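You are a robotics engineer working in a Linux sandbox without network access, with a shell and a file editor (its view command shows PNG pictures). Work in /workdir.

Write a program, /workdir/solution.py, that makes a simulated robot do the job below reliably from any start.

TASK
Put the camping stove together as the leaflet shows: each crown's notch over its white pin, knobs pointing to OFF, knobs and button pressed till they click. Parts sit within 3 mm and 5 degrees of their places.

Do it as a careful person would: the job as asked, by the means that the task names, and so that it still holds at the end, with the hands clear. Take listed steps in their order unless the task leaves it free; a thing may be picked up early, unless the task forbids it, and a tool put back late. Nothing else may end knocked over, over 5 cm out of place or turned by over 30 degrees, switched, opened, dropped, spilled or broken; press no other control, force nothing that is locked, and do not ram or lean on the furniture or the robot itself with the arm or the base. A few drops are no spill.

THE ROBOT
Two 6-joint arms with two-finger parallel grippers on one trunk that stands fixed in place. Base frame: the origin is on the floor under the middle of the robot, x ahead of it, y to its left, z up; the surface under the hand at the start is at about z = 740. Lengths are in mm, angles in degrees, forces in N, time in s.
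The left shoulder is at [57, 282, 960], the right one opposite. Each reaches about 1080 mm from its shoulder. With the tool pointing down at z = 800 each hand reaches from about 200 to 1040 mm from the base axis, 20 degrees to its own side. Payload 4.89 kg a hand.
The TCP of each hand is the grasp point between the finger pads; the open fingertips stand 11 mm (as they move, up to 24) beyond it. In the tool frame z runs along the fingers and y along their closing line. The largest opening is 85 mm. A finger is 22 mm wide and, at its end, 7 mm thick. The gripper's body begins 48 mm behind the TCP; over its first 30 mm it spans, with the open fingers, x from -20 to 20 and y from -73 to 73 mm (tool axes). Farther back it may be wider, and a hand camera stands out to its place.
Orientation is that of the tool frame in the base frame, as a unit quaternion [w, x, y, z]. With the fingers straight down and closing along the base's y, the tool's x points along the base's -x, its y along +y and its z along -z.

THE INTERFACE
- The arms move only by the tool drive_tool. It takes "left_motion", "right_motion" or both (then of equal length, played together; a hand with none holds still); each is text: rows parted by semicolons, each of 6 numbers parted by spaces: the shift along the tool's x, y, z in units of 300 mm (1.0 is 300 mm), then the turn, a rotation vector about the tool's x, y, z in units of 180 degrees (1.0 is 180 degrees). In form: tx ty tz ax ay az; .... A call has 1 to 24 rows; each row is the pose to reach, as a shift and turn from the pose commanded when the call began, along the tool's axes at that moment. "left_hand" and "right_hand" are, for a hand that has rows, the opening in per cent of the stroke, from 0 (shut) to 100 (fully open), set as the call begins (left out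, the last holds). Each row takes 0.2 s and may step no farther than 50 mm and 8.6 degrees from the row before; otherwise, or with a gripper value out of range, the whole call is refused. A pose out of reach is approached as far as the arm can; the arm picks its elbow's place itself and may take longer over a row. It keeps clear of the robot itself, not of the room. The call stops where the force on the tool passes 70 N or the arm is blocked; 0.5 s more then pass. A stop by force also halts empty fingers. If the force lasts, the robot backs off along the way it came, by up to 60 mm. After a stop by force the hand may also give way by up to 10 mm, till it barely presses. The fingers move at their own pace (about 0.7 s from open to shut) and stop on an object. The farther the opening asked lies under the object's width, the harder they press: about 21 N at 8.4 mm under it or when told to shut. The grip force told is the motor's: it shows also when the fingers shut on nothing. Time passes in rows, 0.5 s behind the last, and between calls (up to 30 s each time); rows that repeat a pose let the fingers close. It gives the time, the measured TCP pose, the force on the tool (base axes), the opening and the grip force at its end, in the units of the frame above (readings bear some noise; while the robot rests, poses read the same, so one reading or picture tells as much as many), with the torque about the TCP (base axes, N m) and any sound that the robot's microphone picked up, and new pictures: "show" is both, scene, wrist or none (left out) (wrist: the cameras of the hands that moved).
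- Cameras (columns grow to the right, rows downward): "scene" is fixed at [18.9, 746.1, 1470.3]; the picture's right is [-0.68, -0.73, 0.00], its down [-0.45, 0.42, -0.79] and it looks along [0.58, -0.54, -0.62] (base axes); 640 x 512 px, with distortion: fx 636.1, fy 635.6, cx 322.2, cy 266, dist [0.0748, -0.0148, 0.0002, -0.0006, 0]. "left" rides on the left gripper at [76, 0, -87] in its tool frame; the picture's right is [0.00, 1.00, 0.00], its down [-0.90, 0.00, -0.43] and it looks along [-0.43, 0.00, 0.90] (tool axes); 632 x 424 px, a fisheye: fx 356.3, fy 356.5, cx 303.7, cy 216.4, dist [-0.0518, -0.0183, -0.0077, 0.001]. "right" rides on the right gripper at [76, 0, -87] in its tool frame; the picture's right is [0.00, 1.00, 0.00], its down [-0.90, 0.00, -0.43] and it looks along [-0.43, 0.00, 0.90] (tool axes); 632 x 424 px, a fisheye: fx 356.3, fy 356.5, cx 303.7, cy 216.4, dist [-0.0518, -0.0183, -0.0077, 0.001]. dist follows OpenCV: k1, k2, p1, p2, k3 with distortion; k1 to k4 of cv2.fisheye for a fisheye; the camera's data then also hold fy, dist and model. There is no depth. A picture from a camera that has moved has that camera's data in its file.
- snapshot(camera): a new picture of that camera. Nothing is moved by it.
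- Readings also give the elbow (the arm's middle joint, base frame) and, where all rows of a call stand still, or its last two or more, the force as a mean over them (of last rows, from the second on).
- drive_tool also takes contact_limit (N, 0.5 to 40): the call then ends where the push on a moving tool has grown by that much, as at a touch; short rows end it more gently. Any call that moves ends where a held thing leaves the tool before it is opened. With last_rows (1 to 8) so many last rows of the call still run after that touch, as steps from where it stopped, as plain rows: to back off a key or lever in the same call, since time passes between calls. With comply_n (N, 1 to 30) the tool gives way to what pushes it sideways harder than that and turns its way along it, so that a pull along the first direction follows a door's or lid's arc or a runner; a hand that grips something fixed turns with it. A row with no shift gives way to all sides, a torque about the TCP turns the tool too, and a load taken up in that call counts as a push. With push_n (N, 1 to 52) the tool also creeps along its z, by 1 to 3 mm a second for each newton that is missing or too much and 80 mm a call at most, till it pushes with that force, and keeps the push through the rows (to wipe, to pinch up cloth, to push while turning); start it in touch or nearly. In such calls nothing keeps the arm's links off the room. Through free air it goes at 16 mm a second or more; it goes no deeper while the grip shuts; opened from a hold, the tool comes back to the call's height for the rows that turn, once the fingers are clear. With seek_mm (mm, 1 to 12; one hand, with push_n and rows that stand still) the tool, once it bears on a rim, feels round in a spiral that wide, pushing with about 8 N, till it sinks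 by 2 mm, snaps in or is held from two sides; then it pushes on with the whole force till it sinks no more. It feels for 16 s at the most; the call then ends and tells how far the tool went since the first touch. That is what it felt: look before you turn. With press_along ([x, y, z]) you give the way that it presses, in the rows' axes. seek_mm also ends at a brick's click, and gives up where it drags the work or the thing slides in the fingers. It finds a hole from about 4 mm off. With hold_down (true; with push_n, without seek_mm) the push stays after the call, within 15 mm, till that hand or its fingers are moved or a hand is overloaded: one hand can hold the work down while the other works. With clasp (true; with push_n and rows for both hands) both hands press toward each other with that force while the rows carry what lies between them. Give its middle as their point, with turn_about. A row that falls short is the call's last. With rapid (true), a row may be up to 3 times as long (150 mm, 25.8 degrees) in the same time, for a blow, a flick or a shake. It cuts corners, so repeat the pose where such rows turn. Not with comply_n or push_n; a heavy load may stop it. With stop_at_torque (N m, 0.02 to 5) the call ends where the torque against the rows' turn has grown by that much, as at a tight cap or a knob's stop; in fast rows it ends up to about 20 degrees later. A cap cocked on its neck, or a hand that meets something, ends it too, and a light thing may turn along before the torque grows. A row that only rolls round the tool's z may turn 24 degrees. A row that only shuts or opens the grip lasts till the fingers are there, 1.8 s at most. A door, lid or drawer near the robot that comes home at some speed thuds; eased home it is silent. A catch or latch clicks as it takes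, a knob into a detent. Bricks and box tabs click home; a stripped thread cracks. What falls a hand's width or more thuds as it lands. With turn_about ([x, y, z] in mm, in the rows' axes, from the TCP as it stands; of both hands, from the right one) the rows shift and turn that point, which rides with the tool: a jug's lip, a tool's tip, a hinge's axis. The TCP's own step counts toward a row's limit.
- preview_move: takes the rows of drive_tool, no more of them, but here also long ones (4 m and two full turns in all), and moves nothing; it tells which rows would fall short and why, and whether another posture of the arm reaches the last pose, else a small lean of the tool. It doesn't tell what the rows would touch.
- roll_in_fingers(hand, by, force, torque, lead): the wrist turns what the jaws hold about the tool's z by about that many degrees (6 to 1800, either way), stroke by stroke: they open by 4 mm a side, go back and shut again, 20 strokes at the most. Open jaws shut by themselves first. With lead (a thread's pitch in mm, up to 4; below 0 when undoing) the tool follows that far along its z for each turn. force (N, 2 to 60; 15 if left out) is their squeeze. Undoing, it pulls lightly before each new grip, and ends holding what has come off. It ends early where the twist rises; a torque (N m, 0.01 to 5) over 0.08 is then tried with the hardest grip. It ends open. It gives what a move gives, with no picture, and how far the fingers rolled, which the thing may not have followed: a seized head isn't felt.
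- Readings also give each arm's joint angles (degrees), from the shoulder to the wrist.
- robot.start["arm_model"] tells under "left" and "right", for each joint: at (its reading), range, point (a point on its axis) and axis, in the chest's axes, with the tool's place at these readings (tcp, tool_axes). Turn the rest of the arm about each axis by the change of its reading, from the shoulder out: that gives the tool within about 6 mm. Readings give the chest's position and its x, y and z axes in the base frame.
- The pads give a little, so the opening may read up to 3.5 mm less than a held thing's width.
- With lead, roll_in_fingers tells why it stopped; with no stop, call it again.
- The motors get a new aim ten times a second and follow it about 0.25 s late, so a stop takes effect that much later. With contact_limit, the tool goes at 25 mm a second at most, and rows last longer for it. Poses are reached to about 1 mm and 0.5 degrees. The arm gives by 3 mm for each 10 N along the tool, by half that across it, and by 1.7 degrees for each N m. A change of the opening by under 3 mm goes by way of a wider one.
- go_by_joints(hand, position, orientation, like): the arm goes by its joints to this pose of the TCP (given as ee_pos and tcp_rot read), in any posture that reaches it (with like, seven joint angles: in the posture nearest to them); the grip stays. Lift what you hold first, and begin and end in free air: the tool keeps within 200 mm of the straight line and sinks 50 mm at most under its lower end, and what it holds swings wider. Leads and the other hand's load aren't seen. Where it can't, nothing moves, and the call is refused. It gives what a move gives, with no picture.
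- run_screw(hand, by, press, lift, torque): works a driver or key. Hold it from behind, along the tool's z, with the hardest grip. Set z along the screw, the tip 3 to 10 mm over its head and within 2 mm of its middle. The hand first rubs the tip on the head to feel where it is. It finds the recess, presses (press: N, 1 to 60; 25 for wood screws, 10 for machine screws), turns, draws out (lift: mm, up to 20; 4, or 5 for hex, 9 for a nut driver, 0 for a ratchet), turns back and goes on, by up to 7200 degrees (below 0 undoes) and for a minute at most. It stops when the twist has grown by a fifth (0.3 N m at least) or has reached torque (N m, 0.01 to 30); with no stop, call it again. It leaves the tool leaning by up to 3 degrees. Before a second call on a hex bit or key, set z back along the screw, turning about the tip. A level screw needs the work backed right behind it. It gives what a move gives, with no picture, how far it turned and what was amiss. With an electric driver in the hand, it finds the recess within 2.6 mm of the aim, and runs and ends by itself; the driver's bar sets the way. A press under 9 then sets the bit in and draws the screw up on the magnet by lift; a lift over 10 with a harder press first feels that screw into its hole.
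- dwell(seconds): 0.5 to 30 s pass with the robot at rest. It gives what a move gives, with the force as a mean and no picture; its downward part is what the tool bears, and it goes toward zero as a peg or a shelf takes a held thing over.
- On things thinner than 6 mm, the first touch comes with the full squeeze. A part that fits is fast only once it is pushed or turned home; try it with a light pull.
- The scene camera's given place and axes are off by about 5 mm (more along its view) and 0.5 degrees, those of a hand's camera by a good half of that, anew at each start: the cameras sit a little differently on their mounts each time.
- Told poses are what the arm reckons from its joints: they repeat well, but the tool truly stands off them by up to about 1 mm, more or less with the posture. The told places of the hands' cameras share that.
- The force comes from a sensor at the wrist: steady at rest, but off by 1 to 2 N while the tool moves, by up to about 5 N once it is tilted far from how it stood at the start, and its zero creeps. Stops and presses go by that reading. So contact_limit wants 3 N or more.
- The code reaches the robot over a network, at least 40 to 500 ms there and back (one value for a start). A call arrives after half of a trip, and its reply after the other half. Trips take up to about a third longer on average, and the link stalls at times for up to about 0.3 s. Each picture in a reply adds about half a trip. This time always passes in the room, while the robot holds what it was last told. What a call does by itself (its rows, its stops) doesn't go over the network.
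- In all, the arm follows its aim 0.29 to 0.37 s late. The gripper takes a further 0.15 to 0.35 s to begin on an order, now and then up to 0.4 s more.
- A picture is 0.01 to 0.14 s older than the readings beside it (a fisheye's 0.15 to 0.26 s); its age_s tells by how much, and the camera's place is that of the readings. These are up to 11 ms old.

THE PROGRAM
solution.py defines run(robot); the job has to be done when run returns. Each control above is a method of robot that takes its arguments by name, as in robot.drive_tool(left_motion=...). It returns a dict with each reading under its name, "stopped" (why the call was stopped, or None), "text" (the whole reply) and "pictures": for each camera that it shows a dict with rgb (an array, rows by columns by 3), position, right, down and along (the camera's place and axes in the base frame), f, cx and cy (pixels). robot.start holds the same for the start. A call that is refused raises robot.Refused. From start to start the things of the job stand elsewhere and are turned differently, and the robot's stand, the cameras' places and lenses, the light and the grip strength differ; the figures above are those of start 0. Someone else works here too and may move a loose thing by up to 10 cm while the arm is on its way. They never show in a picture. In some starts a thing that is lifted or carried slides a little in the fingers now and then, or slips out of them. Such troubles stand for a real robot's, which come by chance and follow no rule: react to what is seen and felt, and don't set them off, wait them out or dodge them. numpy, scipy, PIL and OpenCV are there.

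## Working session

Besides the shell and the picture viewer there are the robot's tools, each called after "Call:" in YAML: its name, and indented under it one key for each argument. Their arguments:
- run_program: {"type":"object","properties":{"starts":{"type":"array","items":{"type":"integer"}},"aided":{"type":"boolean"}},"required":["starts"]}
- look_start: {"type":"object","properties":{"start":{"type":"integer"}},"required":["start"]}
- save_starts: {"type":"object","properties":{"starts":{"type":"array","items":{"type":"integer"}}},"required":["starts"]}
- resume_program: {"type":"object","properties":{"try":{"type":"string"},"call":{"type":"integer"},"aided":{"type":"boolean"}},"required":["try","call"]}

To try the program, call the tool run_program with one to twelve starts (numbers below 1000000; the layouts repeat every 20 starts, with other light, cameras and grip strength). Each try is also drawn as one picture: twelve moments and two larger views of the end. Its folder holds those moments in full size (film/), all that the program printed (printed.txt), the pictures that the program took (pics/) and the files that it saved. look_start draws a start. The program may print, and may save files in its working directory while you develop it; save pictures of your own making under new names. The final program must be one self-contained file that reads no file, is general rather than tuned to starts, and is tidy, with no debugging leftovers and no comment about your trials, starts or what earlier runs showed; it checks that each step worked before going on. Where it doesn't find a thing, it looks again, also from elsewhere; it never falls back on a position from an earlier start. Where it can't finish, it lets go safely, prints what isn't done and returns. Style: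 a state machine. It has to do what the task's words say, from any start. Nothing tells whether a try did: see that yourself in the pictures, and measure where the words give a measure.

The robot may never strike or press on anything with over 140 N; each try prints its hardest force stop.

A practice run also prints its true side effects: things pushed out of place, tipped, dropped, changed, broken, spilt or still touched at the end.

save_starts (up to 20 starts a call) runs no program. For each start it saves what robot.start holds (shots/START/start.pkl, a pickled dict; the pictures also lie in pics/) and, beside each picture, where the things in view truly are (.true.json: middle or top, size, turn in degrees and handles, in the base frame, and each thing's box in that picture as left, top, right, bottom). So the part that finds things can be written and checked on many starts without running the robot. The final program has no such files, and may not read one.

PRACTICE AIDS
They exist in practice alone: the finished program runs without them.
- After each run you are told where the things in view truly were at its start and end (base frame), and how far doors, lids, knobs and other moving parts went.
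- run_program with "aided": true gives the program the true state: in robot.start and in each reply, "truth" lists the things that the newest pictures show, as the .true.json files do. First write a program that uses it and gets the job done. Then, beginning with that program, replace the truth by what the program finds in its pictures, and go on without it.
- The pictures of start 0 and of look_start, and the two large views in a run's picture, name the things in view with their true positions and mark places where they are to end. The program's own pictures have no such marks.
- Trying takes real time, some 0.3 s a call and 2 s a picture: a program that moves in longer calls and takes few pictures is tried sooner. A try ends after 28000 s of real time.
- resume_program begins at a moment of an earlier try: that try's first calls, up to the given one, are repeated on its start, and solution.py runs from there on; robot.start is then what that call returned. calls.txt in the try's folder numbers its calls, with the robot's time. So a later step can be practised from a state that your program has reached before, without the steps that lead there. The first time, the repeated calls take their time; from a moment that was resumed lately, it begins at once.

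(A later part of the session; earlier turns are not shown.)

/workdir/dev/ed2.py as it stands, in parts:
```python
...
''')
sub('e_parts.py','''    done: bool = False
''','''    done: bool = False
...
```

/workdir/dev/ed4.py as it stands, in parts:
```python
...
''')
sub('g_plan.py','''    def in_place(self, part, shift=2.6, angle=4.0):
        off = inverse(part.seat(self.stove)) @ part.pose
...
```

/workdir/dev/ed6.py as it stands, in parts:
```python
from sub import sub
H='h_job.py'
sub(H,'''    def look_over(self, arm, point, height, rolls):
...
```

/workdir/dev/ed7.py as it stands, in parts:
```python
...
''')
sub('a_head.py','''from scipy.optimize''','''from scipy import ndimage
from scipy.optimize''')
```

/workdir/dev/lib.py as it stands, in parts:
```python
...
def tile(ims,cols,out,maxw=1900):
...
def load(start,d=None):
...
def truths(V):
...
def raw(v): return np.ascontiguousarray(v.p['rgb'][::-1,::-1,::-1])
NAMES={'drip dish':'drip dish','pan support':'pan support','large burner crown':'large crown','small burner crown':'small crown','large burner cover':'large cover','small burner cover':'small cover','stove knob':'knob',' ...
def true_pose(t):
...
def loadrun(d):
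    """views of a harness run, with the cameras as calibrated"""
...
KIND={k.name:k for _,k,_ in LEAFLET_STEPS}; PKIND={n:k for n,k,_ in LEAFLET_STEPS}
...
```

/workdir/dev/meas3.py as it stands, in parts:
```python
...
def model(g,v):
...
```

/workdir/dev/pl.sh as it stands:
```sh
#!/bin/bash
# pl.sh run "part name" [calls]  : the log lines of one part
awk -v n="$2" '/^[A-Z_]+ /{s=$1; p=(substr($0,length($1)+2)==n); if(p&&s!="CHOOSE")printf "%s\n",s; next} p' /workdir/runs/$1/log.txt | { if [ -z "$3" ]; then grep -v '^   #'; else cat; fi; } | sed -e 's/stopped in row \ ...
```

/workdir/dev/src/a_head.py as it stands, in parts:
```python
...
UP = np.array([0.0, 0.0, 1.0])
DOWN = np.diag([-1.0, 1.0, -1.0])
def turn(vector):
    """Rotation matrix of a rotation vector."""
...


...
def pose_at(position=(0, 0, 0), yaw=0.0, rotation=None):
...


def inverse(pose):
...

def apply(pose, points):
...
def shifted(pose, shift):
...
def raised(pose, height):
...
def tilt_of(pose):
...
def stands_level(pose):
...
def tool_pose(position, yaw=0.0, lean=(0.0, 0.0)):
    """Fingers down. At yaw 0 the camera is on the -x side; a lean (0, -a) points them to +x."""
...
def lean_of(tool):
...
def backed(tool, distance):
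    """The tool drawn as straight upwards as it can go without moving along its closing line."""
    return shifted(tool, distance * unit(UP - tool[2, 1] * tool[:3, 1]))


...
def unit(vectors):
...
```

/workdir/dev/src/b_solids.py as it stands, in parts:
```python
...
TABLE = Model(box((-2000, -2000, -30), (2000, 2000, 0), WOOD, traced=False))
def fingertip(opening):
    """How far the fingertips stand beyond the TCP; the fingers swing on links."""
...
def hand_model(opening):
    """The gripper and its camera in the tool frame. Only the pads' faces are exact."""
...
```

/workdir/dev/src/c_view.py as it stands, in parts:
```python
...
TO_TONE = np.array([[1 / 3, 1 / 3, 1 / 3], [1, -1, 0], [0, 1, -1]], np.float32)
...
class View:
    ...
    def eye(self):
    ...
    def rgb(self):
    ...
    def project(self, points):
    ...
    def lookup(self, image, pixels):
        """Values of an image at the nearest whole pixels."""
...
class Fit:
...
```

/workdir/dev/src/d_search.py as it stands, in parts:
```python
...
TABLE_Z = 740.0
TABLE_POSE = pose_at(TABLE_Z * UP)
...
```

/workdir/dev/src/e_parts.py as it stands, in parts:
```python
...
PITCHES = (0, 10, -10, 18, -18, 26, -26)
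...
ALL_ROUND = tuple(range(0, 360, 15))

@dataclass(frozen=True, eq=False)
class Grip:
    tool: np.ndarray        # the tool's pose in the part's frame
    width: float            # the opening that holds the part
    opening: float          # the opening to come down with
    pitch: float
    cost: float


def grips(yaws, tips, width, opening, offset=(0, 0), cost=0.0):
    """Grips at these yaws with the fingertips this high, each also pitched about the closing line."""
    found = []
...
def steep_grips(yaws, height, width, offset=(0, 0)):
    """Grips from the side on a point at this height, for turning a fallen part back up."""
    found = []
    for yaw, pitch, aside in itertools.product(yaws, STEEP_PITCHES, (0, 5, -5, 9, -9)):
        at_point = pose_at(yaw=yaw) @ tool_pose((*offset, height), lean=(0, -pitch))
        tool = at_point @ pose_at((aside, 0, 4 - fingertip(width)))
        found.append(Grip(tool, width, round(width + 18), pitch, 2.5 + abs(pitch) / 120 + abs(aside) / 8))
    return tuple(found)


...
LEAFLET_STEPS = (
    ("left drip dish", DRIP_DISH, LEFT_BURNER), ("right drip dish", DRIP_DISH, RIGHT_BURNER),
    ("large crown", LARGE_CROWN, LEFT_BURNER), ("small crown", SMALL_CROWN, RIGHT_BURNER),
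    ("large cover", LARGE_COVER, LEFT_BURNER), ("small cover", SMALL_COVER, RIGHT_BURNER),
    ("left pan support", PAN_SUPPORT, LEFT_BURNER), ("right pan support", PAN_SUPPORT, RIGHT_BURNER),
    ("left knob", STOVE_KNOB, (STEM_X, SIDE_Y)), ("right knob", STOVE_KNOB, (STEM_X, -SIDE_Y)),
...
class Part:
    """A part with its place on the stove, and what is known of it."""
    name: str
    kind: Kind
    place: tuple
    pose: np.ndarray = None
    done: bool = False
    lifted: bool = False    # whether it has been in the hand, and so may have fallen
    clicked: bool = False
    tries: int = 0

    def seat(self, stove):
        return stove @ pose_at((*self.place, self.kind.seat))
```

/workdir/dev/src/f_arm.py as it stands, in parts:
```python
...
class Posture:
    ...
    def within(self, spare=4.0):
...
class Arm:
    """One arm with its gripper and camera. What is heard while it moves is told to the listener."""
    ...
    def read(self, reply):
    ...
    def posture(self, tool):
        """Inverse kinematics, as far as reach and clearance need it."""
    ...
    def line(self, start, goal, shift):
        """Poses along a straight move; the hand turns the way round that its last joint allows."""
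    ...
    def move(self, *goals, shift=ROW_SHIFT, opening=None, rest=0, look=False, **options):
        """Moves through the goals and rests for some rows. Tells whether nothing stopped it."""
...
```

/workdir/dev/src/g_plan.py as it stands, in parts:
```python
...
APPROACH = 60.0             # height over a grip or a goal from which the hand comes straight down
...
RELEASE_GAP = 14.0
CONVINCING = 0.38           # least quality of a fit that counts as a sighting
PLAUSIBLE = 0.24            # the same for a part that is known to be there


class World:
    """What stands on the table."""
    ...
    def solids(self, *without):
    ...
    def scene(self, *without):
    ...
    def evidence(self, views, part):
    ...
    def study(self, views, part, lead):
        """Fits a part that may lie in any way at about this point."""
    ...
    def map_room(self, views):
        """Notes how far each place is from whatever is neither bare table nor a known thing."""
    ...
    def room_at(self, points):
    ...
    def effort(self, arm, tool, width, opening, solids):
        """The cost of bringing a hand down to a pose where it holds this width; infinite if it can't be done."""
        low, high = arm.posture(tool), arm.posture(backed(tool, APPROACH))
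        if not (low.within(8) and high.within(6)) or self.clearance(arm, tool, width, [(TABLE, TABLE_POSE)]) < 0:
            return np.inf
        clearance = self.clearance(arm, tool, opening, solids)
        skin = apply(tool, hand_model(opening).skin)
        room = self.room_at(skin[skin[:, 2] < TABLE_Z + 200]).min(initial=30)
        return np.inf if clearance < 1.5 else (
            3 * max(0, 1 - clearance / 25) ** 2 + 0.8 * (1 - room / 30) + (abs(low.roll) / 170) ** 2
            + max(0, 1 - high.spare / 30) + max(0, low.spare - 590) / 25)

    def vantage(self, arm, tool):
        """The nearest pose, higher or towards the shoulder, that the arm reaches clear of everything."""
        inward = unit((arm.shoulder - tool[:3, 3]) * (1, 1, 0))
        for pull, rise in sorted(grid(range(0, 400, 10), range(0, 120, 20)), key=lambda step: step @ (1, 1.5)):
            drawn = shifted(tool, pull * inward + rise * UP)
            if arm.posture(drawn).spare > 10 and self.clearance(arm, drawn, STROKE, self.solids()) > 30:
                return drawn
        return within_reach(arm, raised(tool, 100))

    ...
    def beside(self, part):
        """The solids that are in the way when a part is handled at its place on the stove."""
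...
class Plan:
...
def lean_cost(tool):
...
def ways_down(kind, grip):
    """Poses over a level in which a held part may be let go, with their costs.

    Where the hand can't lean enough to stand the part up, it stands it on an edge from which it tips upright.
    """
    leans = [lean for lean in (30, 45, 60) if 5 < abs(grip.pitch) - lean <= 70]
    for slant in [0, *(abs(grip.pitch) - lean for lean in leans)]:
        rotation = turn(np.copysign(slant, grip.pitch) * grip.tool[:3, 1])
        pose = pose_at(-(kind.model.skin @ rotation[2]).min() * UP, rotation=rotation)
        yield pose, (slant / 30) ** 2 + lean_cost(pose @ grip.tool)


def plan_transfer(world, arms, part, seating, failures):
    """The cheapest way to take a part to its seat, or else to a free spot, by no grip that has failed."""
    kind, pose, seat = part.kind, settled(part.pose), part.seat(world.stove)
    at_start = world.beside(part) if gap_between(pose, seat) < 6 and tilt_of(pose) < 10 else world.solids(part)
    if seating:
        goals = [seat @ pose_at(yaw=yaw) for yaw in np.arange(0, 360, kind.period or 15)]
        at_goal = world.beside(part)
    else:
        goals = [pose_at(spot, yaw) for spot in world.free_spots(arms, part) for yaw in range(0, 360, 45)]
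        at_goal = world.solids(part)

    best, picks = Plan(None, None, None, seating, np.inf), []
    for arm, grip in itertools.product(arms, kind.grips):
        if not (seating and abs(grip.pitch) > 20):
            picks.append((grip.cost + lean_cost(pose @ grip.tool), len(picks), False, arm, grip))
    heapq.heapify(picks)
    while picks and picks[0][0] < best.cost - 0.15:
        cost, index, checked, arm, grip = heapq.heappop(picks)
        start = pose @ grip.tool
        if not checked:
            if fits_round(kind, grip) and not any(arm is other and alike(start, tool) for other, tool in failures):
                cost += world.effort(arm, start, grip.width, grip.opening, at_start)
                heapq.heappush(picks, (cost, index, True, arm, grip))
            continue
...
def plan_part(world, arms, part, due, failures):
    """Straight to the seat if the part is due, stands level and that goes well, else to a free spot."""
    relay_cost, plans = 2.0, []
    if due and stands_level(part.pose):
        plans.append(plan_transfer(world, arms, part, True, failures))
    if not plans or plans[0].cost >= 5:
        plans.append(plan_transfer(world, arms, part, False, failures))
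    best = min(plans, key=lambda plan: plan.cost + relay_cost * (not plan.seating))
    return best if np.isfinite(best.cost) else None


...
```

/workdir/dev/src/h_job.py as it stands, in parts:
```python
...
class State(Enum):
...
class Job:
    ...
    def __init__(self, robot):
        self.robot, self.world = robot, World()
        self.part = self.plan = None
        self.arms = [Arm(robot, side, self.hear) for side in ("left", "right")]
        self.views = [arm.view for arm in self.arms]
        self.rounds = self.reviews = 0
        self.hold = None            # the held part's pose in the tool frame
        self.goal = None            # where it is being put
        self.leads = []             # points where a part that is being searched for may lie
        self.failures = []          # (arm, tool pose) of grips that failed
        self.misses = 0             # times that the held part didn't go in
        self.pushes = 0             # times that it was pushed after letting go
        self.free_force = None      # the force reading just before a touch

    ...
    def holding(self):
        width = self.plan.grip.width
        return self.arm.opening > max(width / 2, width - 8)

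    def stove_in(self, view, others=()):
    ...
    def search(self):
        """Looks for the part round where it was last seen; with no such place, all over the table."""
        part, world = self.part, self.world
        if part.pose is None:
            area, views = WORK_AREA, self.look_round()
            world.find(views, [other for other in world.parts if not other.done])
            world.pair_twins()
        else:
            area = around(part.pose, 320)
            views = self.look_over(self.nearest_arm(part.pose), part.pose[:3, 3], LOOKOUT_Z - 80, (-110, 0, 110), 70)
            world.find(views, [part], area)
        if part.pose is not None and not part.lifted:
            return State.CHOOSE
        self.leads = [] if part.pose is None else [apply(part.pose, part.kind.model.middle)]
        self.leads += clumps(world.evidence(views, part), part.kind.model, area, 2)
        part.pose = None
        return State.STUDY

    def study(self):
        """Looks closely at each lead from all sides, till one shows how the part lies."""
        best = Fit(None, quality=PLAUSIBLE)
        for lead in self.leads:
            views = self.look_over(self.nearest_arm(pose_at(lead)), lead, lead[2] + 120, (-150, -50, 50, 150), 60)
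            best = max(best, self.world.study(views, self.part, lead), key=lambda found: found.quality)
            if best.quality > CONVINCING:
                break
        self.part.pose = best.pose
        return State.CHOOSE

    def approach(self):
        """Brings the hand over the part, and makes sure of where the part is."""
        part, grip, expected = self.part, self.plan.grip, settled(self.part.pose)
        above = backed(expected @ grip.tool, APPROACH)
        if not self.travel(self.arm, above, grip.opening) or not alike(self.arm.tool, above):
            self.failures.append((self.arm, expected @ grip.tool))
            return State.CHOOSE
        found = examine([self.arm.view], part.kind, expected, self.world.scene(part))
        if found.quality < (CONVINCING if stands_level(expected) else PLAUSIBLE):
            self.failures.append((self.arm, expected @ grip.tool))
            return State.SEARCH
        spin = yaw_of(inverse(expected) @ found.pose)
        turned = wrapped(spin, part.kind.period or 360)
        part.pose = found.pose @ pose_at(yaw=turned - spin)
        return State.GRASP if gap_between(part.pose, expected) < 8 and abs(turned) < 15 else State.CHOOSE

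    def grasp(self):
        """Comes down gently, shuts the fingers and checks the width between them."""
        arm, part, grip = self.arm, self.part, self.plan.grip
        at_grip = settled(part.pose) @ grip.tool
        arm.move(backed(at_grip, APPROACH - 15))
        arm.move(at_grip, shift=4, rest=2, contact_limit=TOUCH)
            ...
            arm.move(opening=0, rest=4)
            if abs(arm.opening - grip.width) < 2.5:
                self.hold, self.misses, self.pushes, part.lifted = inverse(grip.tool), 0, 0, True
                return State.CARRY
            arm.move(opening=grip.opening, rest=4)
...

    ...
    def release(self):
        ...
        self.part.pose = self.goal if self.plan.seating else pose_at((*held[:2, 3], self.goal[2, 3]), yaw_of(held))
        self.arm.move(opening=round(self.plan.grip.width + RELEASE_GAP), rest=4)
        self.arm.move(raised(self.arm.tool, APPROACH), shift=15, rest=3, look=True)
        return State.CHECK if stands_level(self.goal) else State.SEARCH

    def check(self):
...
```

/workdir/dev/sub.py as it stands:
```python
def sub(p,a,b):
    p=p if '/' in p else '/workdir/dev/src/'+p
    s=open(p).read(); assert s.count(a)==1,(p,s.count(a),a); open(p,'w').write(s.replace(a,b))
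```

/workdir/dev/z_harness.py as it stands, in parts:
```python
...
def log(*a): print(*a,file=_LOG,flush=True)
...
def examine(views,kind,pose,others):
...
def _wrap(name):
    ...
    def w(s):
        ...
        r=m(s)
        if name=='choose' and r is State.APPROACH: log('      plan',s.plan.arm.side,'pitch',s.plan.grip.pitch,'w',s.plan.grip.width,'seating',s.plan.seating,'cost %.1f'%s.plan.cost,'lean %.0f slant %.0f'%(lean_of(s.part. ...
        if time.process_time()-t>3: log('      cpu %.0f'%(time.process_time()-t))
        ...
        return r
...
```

```bash
cd /workdir; python3 dev/sm.py '016*' | tr ';' '\n'; grep -h "DROPPED\|slant [1-9]" runs/016_start13/log.txt | cut -c1-110;echo; grep -h "DROPPED" runs/016_start14/log.txt | tr -d '\n'
```

```text
016_start13 left drip dish: agc(LOST)?y(t11/11)agcdrkagclsrk
 right drip dish: agc(heard: thud)(LOST)?y(t0/0)agclsrk
 large crown: agc(LOST)?y(t21/21)agcdrkaagclsrk
 small crown: agc(LOST)?y(t1/0)agclsrk
 large cover: agc(LOST)?y(t32/32)agcdrkagclsrk
 small cover: agc(LOST)?y(t22/23)agcdrkagclsrk
 left pan support: agc(heard: thud)(LOST)?y(t0/0)agclsrk
 right pan support: agc(LOST)?y(t106/107)agcdr?y(t0/0)agclsrk
 left knob: agc(LOST)?y(t180/180)agcdr?y(t88/88)agcdr?y(t0/0)agclsprk
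 right knob: agc(LOST)?y(t0/0)agclsprk
 igniter button: agc(heard: thud)(LOST)?y(t1/0)agclsprkRF
016_start14 left drip dish: agc(heard: thud)(LOST)?y(t0/0)agclsrk
 right drip dish: agc(heard: thud)(LOST)?y(t9/8)agcdrkagclsrk
 large crown: agc(LOST)?y(t179/180)agcdr?y(t0/0)ag?y(t0/0)agclsrk
 small crown: a?agc(LOST)?y(t179/180)agcdr?y(t1/0)agclsrk
 large cover: agc(LOST)?y(t0/0)agclsrk
 small cover: agc(heard: thud)(LOST)?y(t0/0)agclsrk
 left pan support: agc(LOST)?y(t180/180)ag?y(t180/180)ag?y(t180/180)ag?y(t180/180)?y(t180/180)ag?y(t180/180)ag?y(t180/180)F(SKIP)
 right pan support: agc(LOST)?y(t49/None)agcdrkagclsrk
 left knob: agc(LOST)?y(t88/None)agcdr?y(t61/90)(t90/90)agcdr?y(t90/90)agcdr?y(t0/0)agclsprk
 right knob: agc(LOST)?y(t23/90)(t36/90)?y(t57/90)(t161/90)(t92/0)?y(t142/90)(t29/90)a?y(t139/90)(t107/90)a?y(t145/90)(t94/90)?y(t159/90)(t139/90)?y(t157/90)(t5/0)F(SKIP)
 igniter button: agc(LOST)?y(t88/86)?y(t86/86)?y(t98/86)?y(t86/86)?y(t86/86)?y(t87/86)?y(t86/86)F(SKIP)
      DROPPED at [35.5 95.1 59.5]
      DROPPED at [ 166.5 -276.9   60.1]
      DROPPED at [34.8 95.  65.9]
      DROPPED at [ -43.  -133.9   65. ]
      DROPPED at [34.7 94.7 79.7]
      DROPPED at [ 34.6 -94.9  80.5]
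      DROPPED at [-45.6 205.5  60.3]
      DROPPED at [  22.6 -120.8   59.5]
      plan left pitch 70 w 4.8 seating False cost 6.8 lean 57 slant 25 [ 639.6 -274.6  803. ]
      DROPPED at [-120.   125.6   62. ]
      plan right pitch 115 w 35.5 seating False cost 13.5 lean 65 slant 70 [513.1  39.  766.7]
      plan right pitch 55 w 35.5 seating False cost 3.9 lean 33 slant 25 [422.8  89.  756.3]
      DROPPED at [ -77.5 -102.7   86.4]
      DROPPED at [-85.2  -0.4  86.7]

      DROPPED at [269.7 260.2  59.7]      DROPPED at [-158.2   53.7   60.4]      DROPPED at [-105.1   20.    64.9]      DROPPED at [ 69.  -96.8  65.1]      DROPPED at [61.8 92.7 80.6]      DROPPED at [-91.1 -28.8  79.2]      DROPPED at [65.  99.7 59.4]      DROPPED at [-64.5 -72.2  59.7]      DROPPED at [-67.  104.6  61.2]      DROPPED at [-111.7 -121.4   62.1]      DROPPED at [-61.   16.4  62.1]
```

```bash
cd /workdir; bash dev/pl.sh 016_start14 "left pan support" c | grep -A14 -m1 "study" | cut -c1-170; bash dev/pl.sh 016_start14 "left pan support" c | grep -A2 "^GRASP" | grep "contact\|hand"| cut -c1-150; grep "plan" runs/016_start14/log.txt | sed -n '14,24p'; bash dev/pl.sh 016_start14 "right knob" | grep "study\|STUDY" | head -5;  bash dev/pl.sh 016_start14 "igniter button" | grep "study\|STUDY" | head -2
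cat > dev/u16.py <<'E'
from lib import *
# u16.py RUN part state nth count : pictures of a state
V,cams,S=loadrun('/workdir/runs/'+sys.argv[1]); ims=[]
for spec in sys.argv[2:]:
    part,state,first,count=spec.split(':')
    sel=[v for v in V if v.p['state']==state and v.st['part']==part][int(first):int(first)+int(count)]
    ims+=[(255*(raw(v)/255)**.75).astype(np.uint8) for v in sel]
tile(ims,3,'/workdir/dev/m.png',1600)
E
python3 dev/u16.py 016_start14 "left pan support:approach:1:2" "left pan support:study:0:1" "right knob:search:0:3" "right knob:study:0:2" "igniter button:study:1:1" 2>&1 | tail -3; cd dev; python3 u16.py 016_start14 "left pan support:approach:1:2" "left pan support:study:0:1" "right knob:search:0:3" "right knob:study:0:2" "igniter button:study:1:1"
```

```text
 study 4 sup 0.91 q 0.87 n 1792 at [317.6 114.2 -36.5] tilt 180 TRUE (array([-0.1, 0.3, 0.3]), 180)
 cpu 19
 plan right pitch 115 w 4.8 seating False cost 11.8 lean 65 slant 55 [ 608.9 -179.7 789.8]
APPROACH  #302 t1151 r rows 24 {'right_hand': 27} [ 676.8 -216.6 849.5] F [ 0.3 -1.1 2.3] op 22.9 
 #303 t1154 r rows 11 {'right_hand': 27, 'show': 'wrist'} [ 680.8 -222.5 835.6] F [ 0.8 -0.5 3.3] op 22.9 
 examine pan support [ 609.2 -179.7 789.5] sup 0.92 q 0.87 n 388 err[ 0.2 0.3 49.5] yaw 0.0 tilt 179.9/180
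GRASP  #304 t1155 r rows 1 [ 680.1 -223. 820.4] F [ 0.9 -0.7 3.6] op 22.9 
 #305 t1157 r rows 14 {'contact_limit': 5.0} [ 680.6 -223. 801. ] F [ 0.8 -0.4 2.8] op 22.9 ['touch@8
 #306 t1158 r rows 1 [ 681. -223.2 835.9] F [ 1. -0.8 2.8] op 22.9 
SEARCH  #307 t1163 r rows 18 {'right_hand': 100.0, 'show': 'wrist'} [ 621.4 -110.6 1000.6] F [ 0. -1. 0.3] op 85.1 
 #308 t1167 r rows 17 {'right_hand': 100.0, 'show': 'wrist'} [ 540.2 -192.5 1000.2] F [ 0.1 -0.3 0.2] op 85.1 
 #309 t1171 r rows 17 {'right_hand': 100.0, 'show': 'wrist'} [ 645. -239.4 1000.4] F [-0.1 -0.6 0.5] op 85.1 
STUDY  #310 t1178 r rows 24 {'right_hand': 100.0} [ 652.2 -167.7 922.9] F [ 0.1 -0.7 0.7] op 85.1 
 #311 t1181 r rows 12 {'right_hand': 100.0, 'show': 'wrist'} [ 654.4 -140.6 894.1] F [ 0.5 -0.7 0.3] op 85.1 
 #312 t1185 r rows 16 {'right_hand': 100.0, 'show': 'wrist'} [ 562.9 -141.2 894. ] F [ 0.5 -0.5 0.3] op 85.1 
 #286 t1071 r rows 14 {'contact_limit': 5.0} [ 588.6 -255.2 802.4] F [ 0. -0.2 0.7] op 24.1 
 #287 t1073 r rows 5 {'right_hand': 0.0} [ 588.6 -255.2 802.4] F [-0.2 -0.3 1.1] op 4.8 
 #305 t1157 r rows 14 {'contact_limit': 5.0} [ 680.6 -223. 801. ] F [ 0.8 -0.4 2.8] op 22.9 ['touch@8
 #317 t1221 r rows 14 {'contact_limit': 5.0} [ 536.2 -136.3 798.2] F [ 1.5 -1.5 0.4] op 22.9 ['touch@9
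 #332 t1299 r rows 14 {'contact_limit': 5.0} [ 567.1 -252.1 803.2] F [ 2. -0.3 1.2] op 22.9 ['touch@7
 #354 t1430 r rows 14 {'contact_limit': 5.0} [ 683.2 -223.2 794.8] F [ 1.5 -0.8 2.2] op 23.3 ['touch@10
 #366 t1497 r rows 14 {'contact_limit': 5.0} [ 536.4 -134.6 801.8] F [ 1.1 -1. 0.5] op 23.3 ['touch@7
      plan right pitch 0 w 58 seating True cost 0.1 lean 0 slant 0 [ 586.9 -107.2  739.1]
      plan right pitch 0 w 58 seating True cost 0.3 lean 0 slant 0 [599.5 -51.4 739.9]
      plan left pitch 0 w 46 seating True cost 0.2 lean 0 slant 0 [652.5 428.2 740.1]
      plan right pitch 0 w 46 seating True cost 1.0 lean 0 slant 0 [549.5 313.8 739.8]
      plan right pitch 0 w 4.8 seating True cost 0.3 lean 0 slant 0 [ 623.9 -270.3  739.9]
      plan right pitch 115 w 4.8 seating False cost 11.8 lean 65 slant 55 [ 608.9 -179.7  789.8]
      plan right pitch 115 w 4.8 seating False cost 12.6 lean 65 slant 55 [ 607.8 -179.6  789.7]
      plan right pitch 115 w 4.8 seating False cost 13.2 lean 65 slant 55 [ 610.3 -180.4  789.9]
      plan right pitch 115 w 4.8 seating False cost 11.8 lean 65 slant 55 [ 610.7 -179.5  789.6]
      plan right pitch 115 w 4.8 seating False cost 12.6 lean 65 slant 55 [ 608.2 -177.9  789.7]
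      plan left pitch 0 w 4.8 seating True cost 0.4 lean 0 slant 0 [558.9 584.4 739.8]
STUDY  study 4 sup 0.27 q 0.21 n 178 at [-149.6 -100. -40.4] tilt 23 TRUE (array([-2.1, -5.1, 5.1]), 90)
 study 4 sup 0.25 q 0.17 n 153 at [-150.7 -100.5 -42.4] tilt 36 TRUE (array([-2.5, -3.9, 3. ]), 90)
STUDY  study 4 sup 0.17 q 0.07 n 94 at [-142.5 -65.4 -36.2] tilt 57 TRUE (array([ 31.3, -16.6, 9.2]), 90)
 study 4 sup 0.34 q 0.22 n 151 at [-150.4 -97.9 -47.5] tilt 161 TRUE (array([ 0. , -4.6, -2.1]), 90)
 study 4 sup 0.29 q 0.18 n 184 at [293.3 68. -44.6] tilt 92 TRUE (array([ -74.8, -371.7, -59.8]), 0)
STUDY  examine igniter button [598.4 133.2 803.1] sup 0.44 q 0.27 n 73 
 study 4 sup 0.74 q 0.62 n 201 at [ 9.9 66.2 13.7] tilt 88 TRUE (array([-0.5, 0.6, -0.1]), 86)
```

View /workdir/dev/m.png

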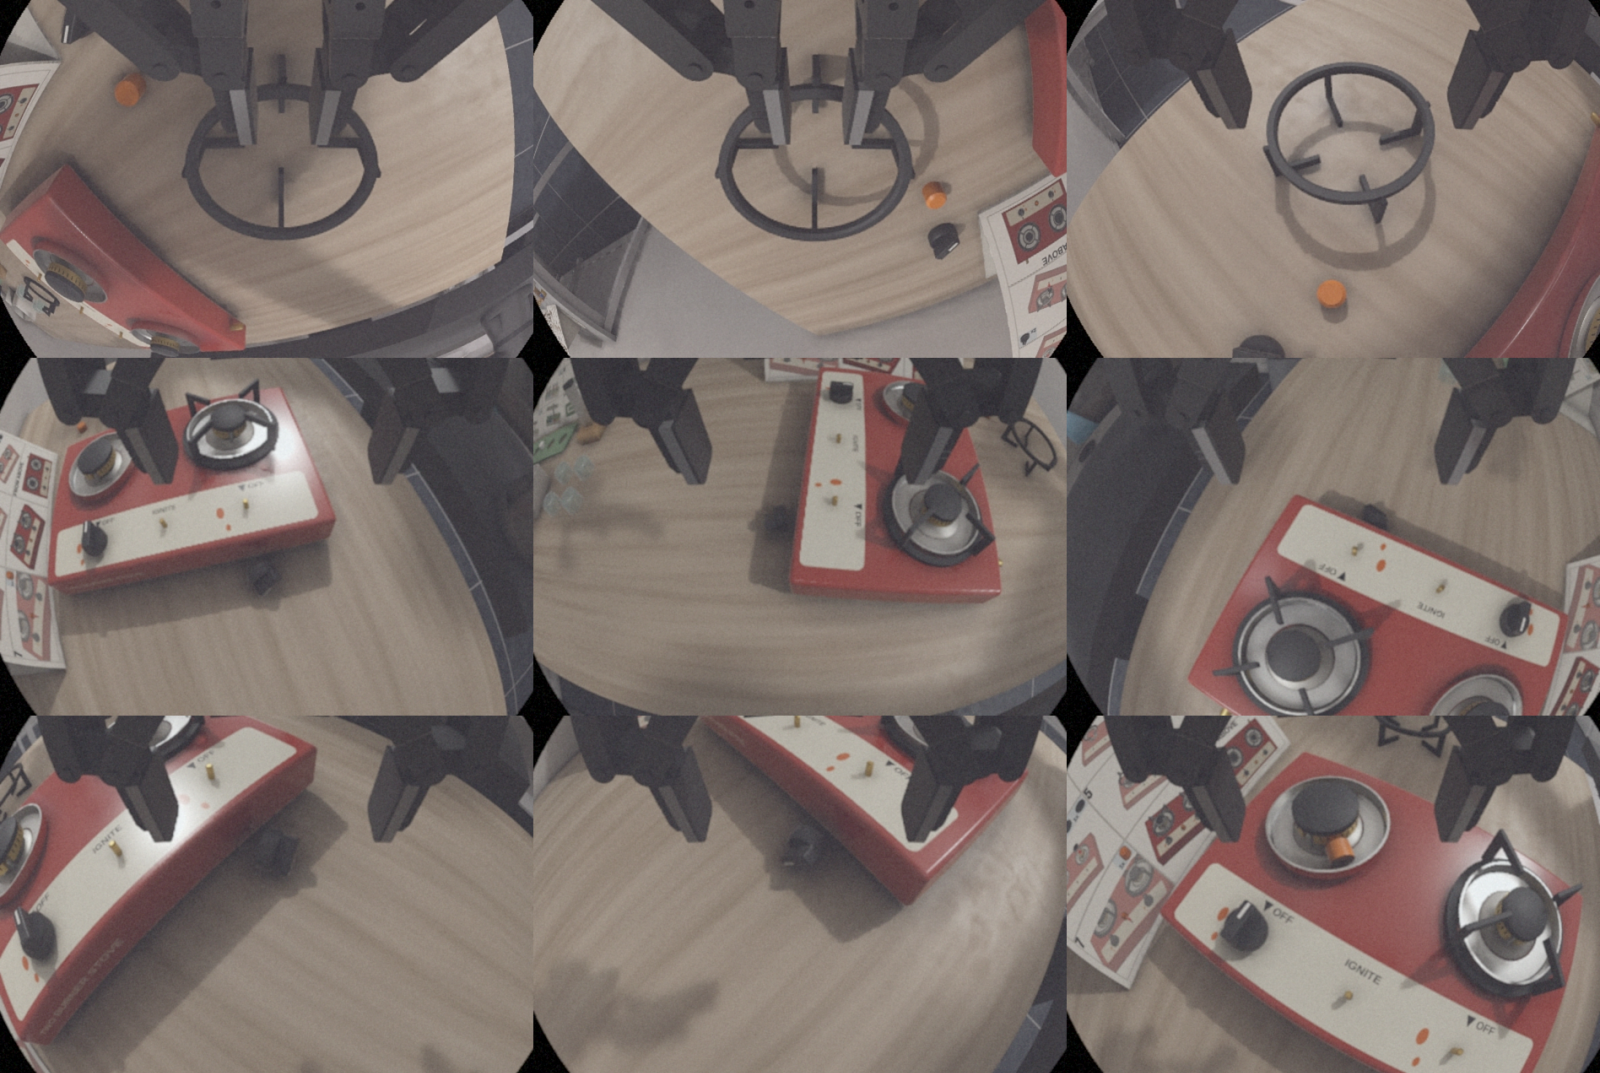

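```bash
cd /workdir/dev; cat > sc.py <<'E'
from lib import *
def study_case(run,part,nth=0,cache={}):
    """world, part and views of the nth group of study views"""
    d='/workdir/runs/'+run
    if d not in cache:
        cache.clear(); V,_,S=loadrun(d); W=World(); s0=[s[2] for s in S if s[1]=='choose'][0]; W.stove,W.leaflet=s0['stove'],s0['leaflet']
        for p,(P,_) in zip(W.parts,s0['parts']): p.pose=P
        W.map_room([v for v in V if v.p['state'] in('','survey','calibrate')]); cache[d]=V,W.room
        for v in V:
            for c in('rgb','log','slopes','likeness'): v.__dict__.pop(c,None)
    V,room=cache[d]; sel=[v for v in V if v.p['state']=='study' and v.st['part']==part][4*nth:4*nth+4]; st=sel[0].st
    W=World(); W.stove,W.leaflet,W.room=st['stove'],st['leaflet'],room; T=truths(sel)
    k=PKIND[part]; aim=np.mean([v.tool[:3,3] for v in sel],0); t=min([u for u in T if NAMES.get(u['name'])==k.name],key=lambda u:np.linalg.norm((u['centre']-aim)[:2]))
    W.parts=[Part('',KIND[NAMES[u['name']]],(0,0),true_pose(u)) for u in T if u['name'] in NAMES and u['tilt']<5 and u is not t]
    me=Part(part,k,[pl for n,_,pl in LEAFLET_STEPS if n==part][0]); W.parts.append(me)
    return W,me,sel,t
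def crop(v,im,C,r,size=260):
    u=v.project(C); r=int(r*v.focal[0]/np.linalg.norm(C-v.eye[:3,3]))
    return np.ascontiguousarray(cv2.resize(cv2.getRectSubPix(np.ascontiguousarray(im),(2*r,2*r),tuple(map(float,u))),(size,size),interpolation=cv2.INTER_CUBIC)[::-1,::-1])
E
cat > u17.py <<'E'
from sc import *
W,me,V,t=study_case(sys.argv[1],sys.argv[2],int(sys.argv[3])); C=np.array(t['centre'],float); E=W.evidence(V,me); ims=[]
for v in V: 
    c=crop(v,v.rgb[...,::-1],C,me.kind.radius+30); ims.append(np.clip(c*200/np.percentile(c,70),0,255).astype(np.uint8))
for e in E: ims.append(cv2.cvtColor(crop(e.view,((e.rating+1)*127).astype(np.uint8),C,me.kind.radius+30),cv2.COLOR_GRAY2BGR))
for v in V:
    tone=v.log@TO_TONE.T-v.camera.wood; u=v.project(C); print('part',v.lookup(cv2.blur(tone,(7,7)),u),'shadow',*[v.lookup(cv2.blur(tone,(5,5)),v.project(np.r_[apply(W.stove,apply(inverse(W.stove),C)+(0,dy,0))[:2],740])) for dy in(-40,40)])
    ims.append(crop(v,np.clip(128+tone[...,::-1]*(600,600,100),0,255).astype(np.uint8),C,me.kind.radius+30))
tile(ims,4,'m.png'); print(t)
E
OMP_NUM_THREADS=1 python3 u17.py 016_start14 "right knob" 0
```

```text
part [-0.81 -0.06 -0.21] shadow [-0.42 -0.   -0.05] [-0.45  0.01 -0.07]
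part [-0.56 -0.07 -0.16] shadow [-0.4  -0.   -0.06] [-0.43  0.01 -0.06]
part [-0.73 -0.07 -0.19] shadow [-0.31  0.49 -0.08] [-0.29  0.47 -0.09]
part [-0.65 -0.05 -0.17] shadow [-0.44 -0.01 -0.08] [-0.38 -0.01 -0.06]
{'name': 'stove knob', 'centre': [458.0, 316.0, 757.0], 'size': [33.0, 34.0, 27.0], 'yaw': 10.0, 'tilt': 90, 'foot_top_z': [733.0, 780.0]}
```

View /workdir/dev/m.png

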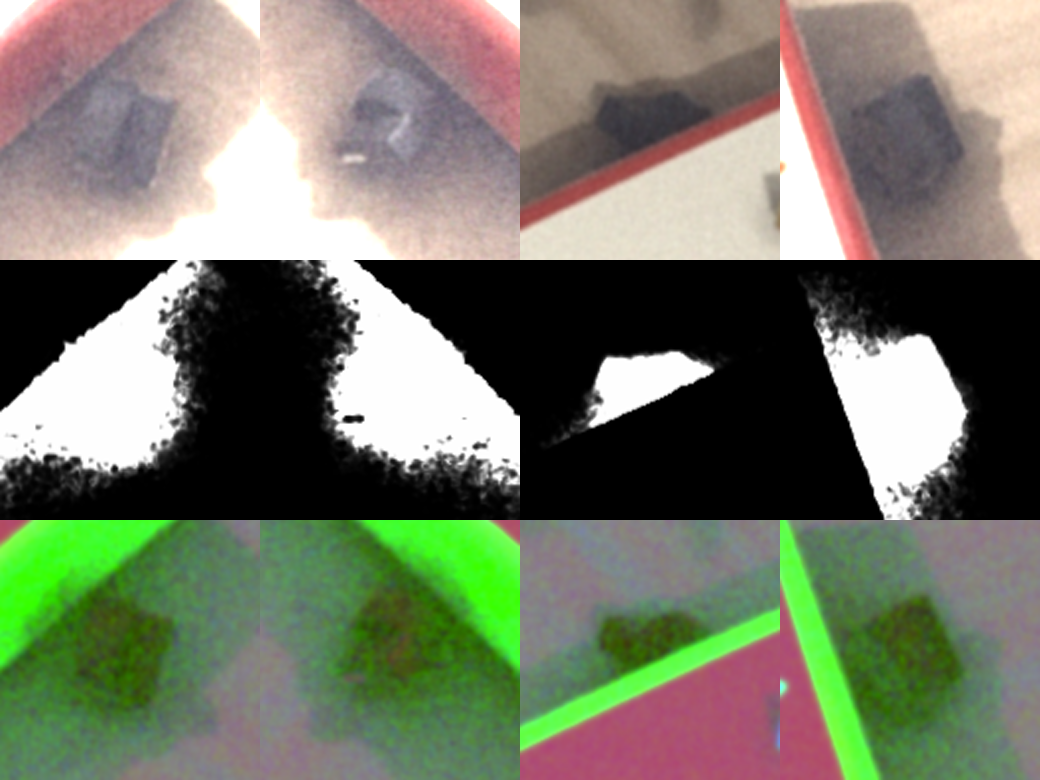

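```bash
cd /workdir/dev; python3 - <<'E'
from sub import sub
sub('a_head.py','''    """The tool drawn as straight upwards as it can go without moving along its closing line."""
    return shifted(tool, distance * unit(UP - tool[2, 1] * tool[:3, 1]))
''','''    """The tool drawn away from a grip: upwards in the plane of its pads, or backwards if it leans far."""
    way = unit(UP - tool[2, 1] * tool[:3, 1]) if lean_of(tool) < 30 else -tool[:3, 2]
    return shifted(tool, distance * way)
''')
sub('e_parts.py','''    cost: float


def grips(''','''    cost: float
    rough: bool = False     # it takes the part anyhow, at about that width


def grips(''')
sub('e_parts.py','round(width + 18)','round(width + 12)')
sub('e_parts.py','''@dataclass(frozen=True, eq=False)
class Kind:''','''def rough_grips(kind, pose, cost):
    """Grips from above on the middle of a small part at this pose, for taking it out into the open."""
    found, width = [], 2 * kind.radius
    for yaw, pitch in itertools.product(ALL_ROUND, PITCHES):
        at_middle = inverse(pose) @ tool_pose(apply(pose, kind.model.middle), yaw, (0, -pitch))
        tool = at_middle @ pose_at((0.4 * kind.radius - fingertip(width)) * UP)
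        found.append(Grip(tool, width, round(1.6 * width), pitch, cost + abs(pitch) / 12, True))
    return tuple(found)


@dataclass(frozen=True, eq=False)
class Kind:''')
sub('e_parts.py','''    lifted: bool = False''','''    doubtful: bool = False  # whether the pictures left it open how it lies
    lifted: bool = False''')
sub('g_plan.py','''PLAUSIBLE = 0.24            # the same for a part that is known to be there
''','''PLAUSIBLE = 0.24            # the same for a part that is known to be there
FAINT = 0.14                # the same for a part that may lie half hidden or in deep shade
''')
s=open('src/g_plan.py').read()
a=s.index('        low, high = arm.posture(tool), arm.posture(backed'); b=s.index('    def vantage')
s=s[:a]+'''        low, back = arm.posture(tool), backed(tool, APPROACH)
        spare = min(arm.posture(high).spare for high in (back, raised(tool, APPROACH)))
        if not low.within(8) or spare < 6 or self.clearance(arm, tool, width, [(TABLE, TABLE_POSE)]) < 0:
            return np.inf
        passed = [tool, backed(tool, APPROACH / 2), back] if lean_of(tool) > 20 else [tool]
        clearance = min(self.clearance(arm, each, opening, solids) for each in passed)
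        skin = apply(tool, hand_model(opening).skin)
        room = self.room_at(skin[skin[:, 2] < TABLE_Z + 200]).min(initial=30)
        return np.inf if clearance < 1.5 else (
            3 * max(0, 1 - clearance / 25) ** 2 + 0.8 * (1 - room / 30) + (abs(low.roll) / 170) ** 2
            + max(0, 1 - spare / 30) + max(0, low.spare - 590) / 25)

'''+s[b:]
a=s.index('    leans = [lean for lean in'); b=s.index('def plan_transfer')
s=s[:a]+'''    slants = [0, *(abs(grip.pitch) - lean for lean in (30, 45, 60) if 5 < abs(grip.pitch) - lean <= 70)]
    for slant in slants:
        rotation = (DOWN @ grip.tool[:3, :3].T if grip.rough
                    else turn(np.copysign(slant, grip.pitch) * grip.tool[:3, 1]))
        pose = pose_at(-(kind.model.skin @ rotation[2]).min() * UP, rotation=rotation)
        yield pose, (slant / 30) ** 2 + lean_cost(pose @ grip.tool)


'''+s[b:]
open('src/g_plan.py','w').write(s)
sub('g_plan.py','''        at_goal = world.beside(part)
''','''        at_goal, options = world.beside(part), [grip for grip in kind.grips if abs(grip.pitch) < 20]
''')
sub('g_plan.py','''        at_goal = world.solids(part)
''','''        at_goal, options = world.solids(part), kind.grips
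        if kind.clicks and part.lifted:
            options += rough_grips(kind, pose, 0 if part.doubtful else 20)
''')
sub('g_plan.py','''    best, picks = Plan(None, None, None, seating, np.inf), []
    for arm, grip in itertools.product(arms, kind.grips):
        if not (seating and abs(grip.pitch) > 20):
            picks.append((grip.cost + lean_cost(pose @ grip.tool), len(picks), False, arm, grip))
''','''    best = Plan(None, None, None, seating, np.inf)
    picks = [(grip.cost + lean_cost(pose @ grip.tool), index, False, arm, grip)
             for index, (arm, grip) in enumerate(itertools.product(arms, options))]
''')
sub('g_plan.py','if due and stands_level(part.pose):','if due and stands_level(part.pose) and not part.doubtful:')
sub('h_job.py','best = Fit(None, quality=PLAUSIBLE)','best = Fit(None, quality=FAINT)')
sub('h_job.py','''        self.part.pose = best.pose
''','''        self.part.pose, self.part.doubtful = best.pose, best.quality < CONVINCING
''')
sub('h_job.py','''        if part.pose is not None and not part.lifted:
''','''        if part.pose is not None and not part.lifted and not part.doubtful:
''')
sub('h_job.py','''        found = examine([self.arm.view], part.kind, expected, self.world.scene(part))
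        if found.quality < (CONVINCING if stands_level(expected) else PLAUSIBLE):
''','''        if grip.rough:
            return State.GRASP
        found = examine([self.arm.view], part.kind, expected, self.world.scene(part))
        if found.quality < (FAINT if part.lifted and not self.plan.seating else CONVINCING):
''')
sub('h_job.py','''            if abs(arm.opening - grip.width) < 2.5:
                self.hold, self.misses, self.pushes, part.lifted = inverse(grip.tool), 0, 0, True
''','''            if abs(arm.opening - grip.width) < (0.35 * grip.width if grip.rough else 2.5):
                self.hold, self.width, part.lifted = inverse(grip.tool), arm.opening, True
                self.misses = self.pushes = 0
''')
sub('h_job.py','''        width = self.plan.grip.width
        return self.arm.opening > max(width / 2, width - 8)
''','''        return self.arm.opening > max(self.width / 2, self.width - 8)
''')
sub('h_job.py','''        self.goal = None  ''','''        self.width = None           # the opening that it was gripped with
        self.goal = None  ''')
sub('h_job.py','''        self.arm.move(opening=round(self.plan.grip.width + RELEASE_GAP), rest=4)
        self.arm.move(raised(self.arm.tool, APPROACH), shift=15, rest=3, look=True)
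        return State.CHECK if stands_level(self.goal) else State.SEARCH
''','''        self.arm.move(opening=round(self.width + RELEASE_GAP), rest=4)
        self.arm.move(raised(self.arm.tool, APPROACH), shift=15, rest=3, look=True)
        return State.CHECK if stands_level(self.goal) and not self.part.doubtful else State.SEARCH
''')
sub('h_job.py','round(self.plan.grip.width + RELEASE_GAP)','round(self.width + RELEASE_GAP)')
sub('./z_harness.py',"'lean %.0f slant %.0f'%(","'ROUGH'*s.plan.grip.rough,'lean %.0f slant %.0f'%(")
E
cat > u18.py <<'E'
from sc import *
st=pickle.load(open(sorted(glob.glob('/workdir/shots/*/start.pkl'))[0],'rb'))
class R: start=st
arms=[Arm(R,s,print) for s in('left','right')]
for spec in sys.argv[1:]:
    run,name,nth=spec.split(':'); W,part,V,t=study_case(run,name,int(nth)); k=part.kind
    f=W.study(V,part,np.array(t['centre'])+(2,-2,3)); part.pose,part.doubtful,part.lifted=f.pose,f.quality<CONVINCING,True
    t0=time.time(); p=plan_part(W,arms,part,True,[]); print(spec,'q%.2f t%.0f/%d'%(f.quality,tilt_of(f.pose),t['tilt']),end=' ')
    if p is None: print('NO PLAN %.0fs'%(time.time()-t0),flush=True); continue
    a,b=part.pose@p.grip.tool,p.goal@p.grip.tool
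    print(p.arm.side,'rough'*p.grip.rough,'pitch',p.grip.pitch,'w',p.grip.width,'lean %.0f>%.0f slant %.0f cost %.1f clr %.0f %.0fs'%(lean_of(a),lean_of(b),tilt_of(p.goal),p.cost,W.clearance(p.arm,a,p.grip.opening,W.solids(part)),time.time()-t0),flush=True)
E
OMP_NUM_THREADS=1 python3 u18.py "016_start14:right knob:0" "016_start14:igniter button:0" "016_start14:left pan support:0"
```

```text
016_start14:right knob:0 q0.19 t36/90 left rough pitch -18 w 33.0 lean 18>0 slant 52 cost 3.6 clr 7 1s
016_start14:igniter button:0 q0.63 t87/86 NO PLAN 7s
016_start14:left pan support:0 q0.87 t180/180 right  pitch 115 w 4.8 lean 65>60 slant 55 cost 12.3 clr 40 0s
```

```bash
cd /workdir; ls; ls dev dev/src; wc -l dev/src/*; cat dev/build.sh
```

```text
dev
pics
runs
shots
solution.py
start0
dev:
base.py
baseline_solution.py
build.sh
camvar.py
col.py
dc.py
dr.py
drops.pkl
ed1.py
ed2.py
ed3.py
ed4.py
ed5.py
ed6.py
ed7.py
ex1.py
ex2.py
ex3.py
ex4.py
fits.pkl
g1.pkl
g2.pkl
g3.pkl
h0.pkl
h1.pkl
lay.py
lib.py
m.png
m2.png
m3.png
m4.png
m5.png
meas1.py
meas2.py
meas3.py
meas4.py
mont.py
o1.txt
o2.txt
pl.sh
plotlay.py
pm.py
sc.py
sc0.png
sc12.png
sc16.png
sc4.png
sc8.png
sm.py
src
sub.py
t1.py
t2.py
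t3.py
t4.py
t4r.py
t5.py
t6.py
t7.py
t8.py
t9.py
truth.py
u1.py
u10.py
u11.py
u12.py
u13.py
u14.py
u15.py
u16.py
u17.py
u18.py
u2.py
u3.py
u4.py
u5.py
u6.py
u7.py
u8.py
u9.py
vis0.py
z_harness.py
z_survey.py

dev/src:
a_head.py
b_solids.py
c_view.py
d_search.py
d_tumbled.py
e_parts.py
f_arm.py
g_plan.py
h_job.py
  141 dev/src/a_head.py
  229 dev/src/b_solids.py
  227 dev/src/c_view.py
  253 dev/src/d_search.py
  124 dev/src/d_tumbled.py
  130 dev/src/e_parts.py
   99 dev/src/f_arm.py
  300 dev/src/g_plan.py
  447 dev/src/h_job.py
 1950 total
#!/bin/bash
# build.sh [dev]
cd /workdir
python3 - "$@" <<'PY'
import glob,sys
s='\n\n\n'.join(open(f).read().strip('\n') for f in sorted(glob.glob('dev/src/[a-y]_*.py')))+'\n'
if 'dev' in sys.argv[1:]: s+=open('dev/z_harness.py').read().replace('__DROP__',sys.argv[2] if len(sys.argv)>2 else 'False')
open('solution.py','w').write(s); compile(s,'solution.py','exec'); print(s.count('\n'),'lines')
PY
```

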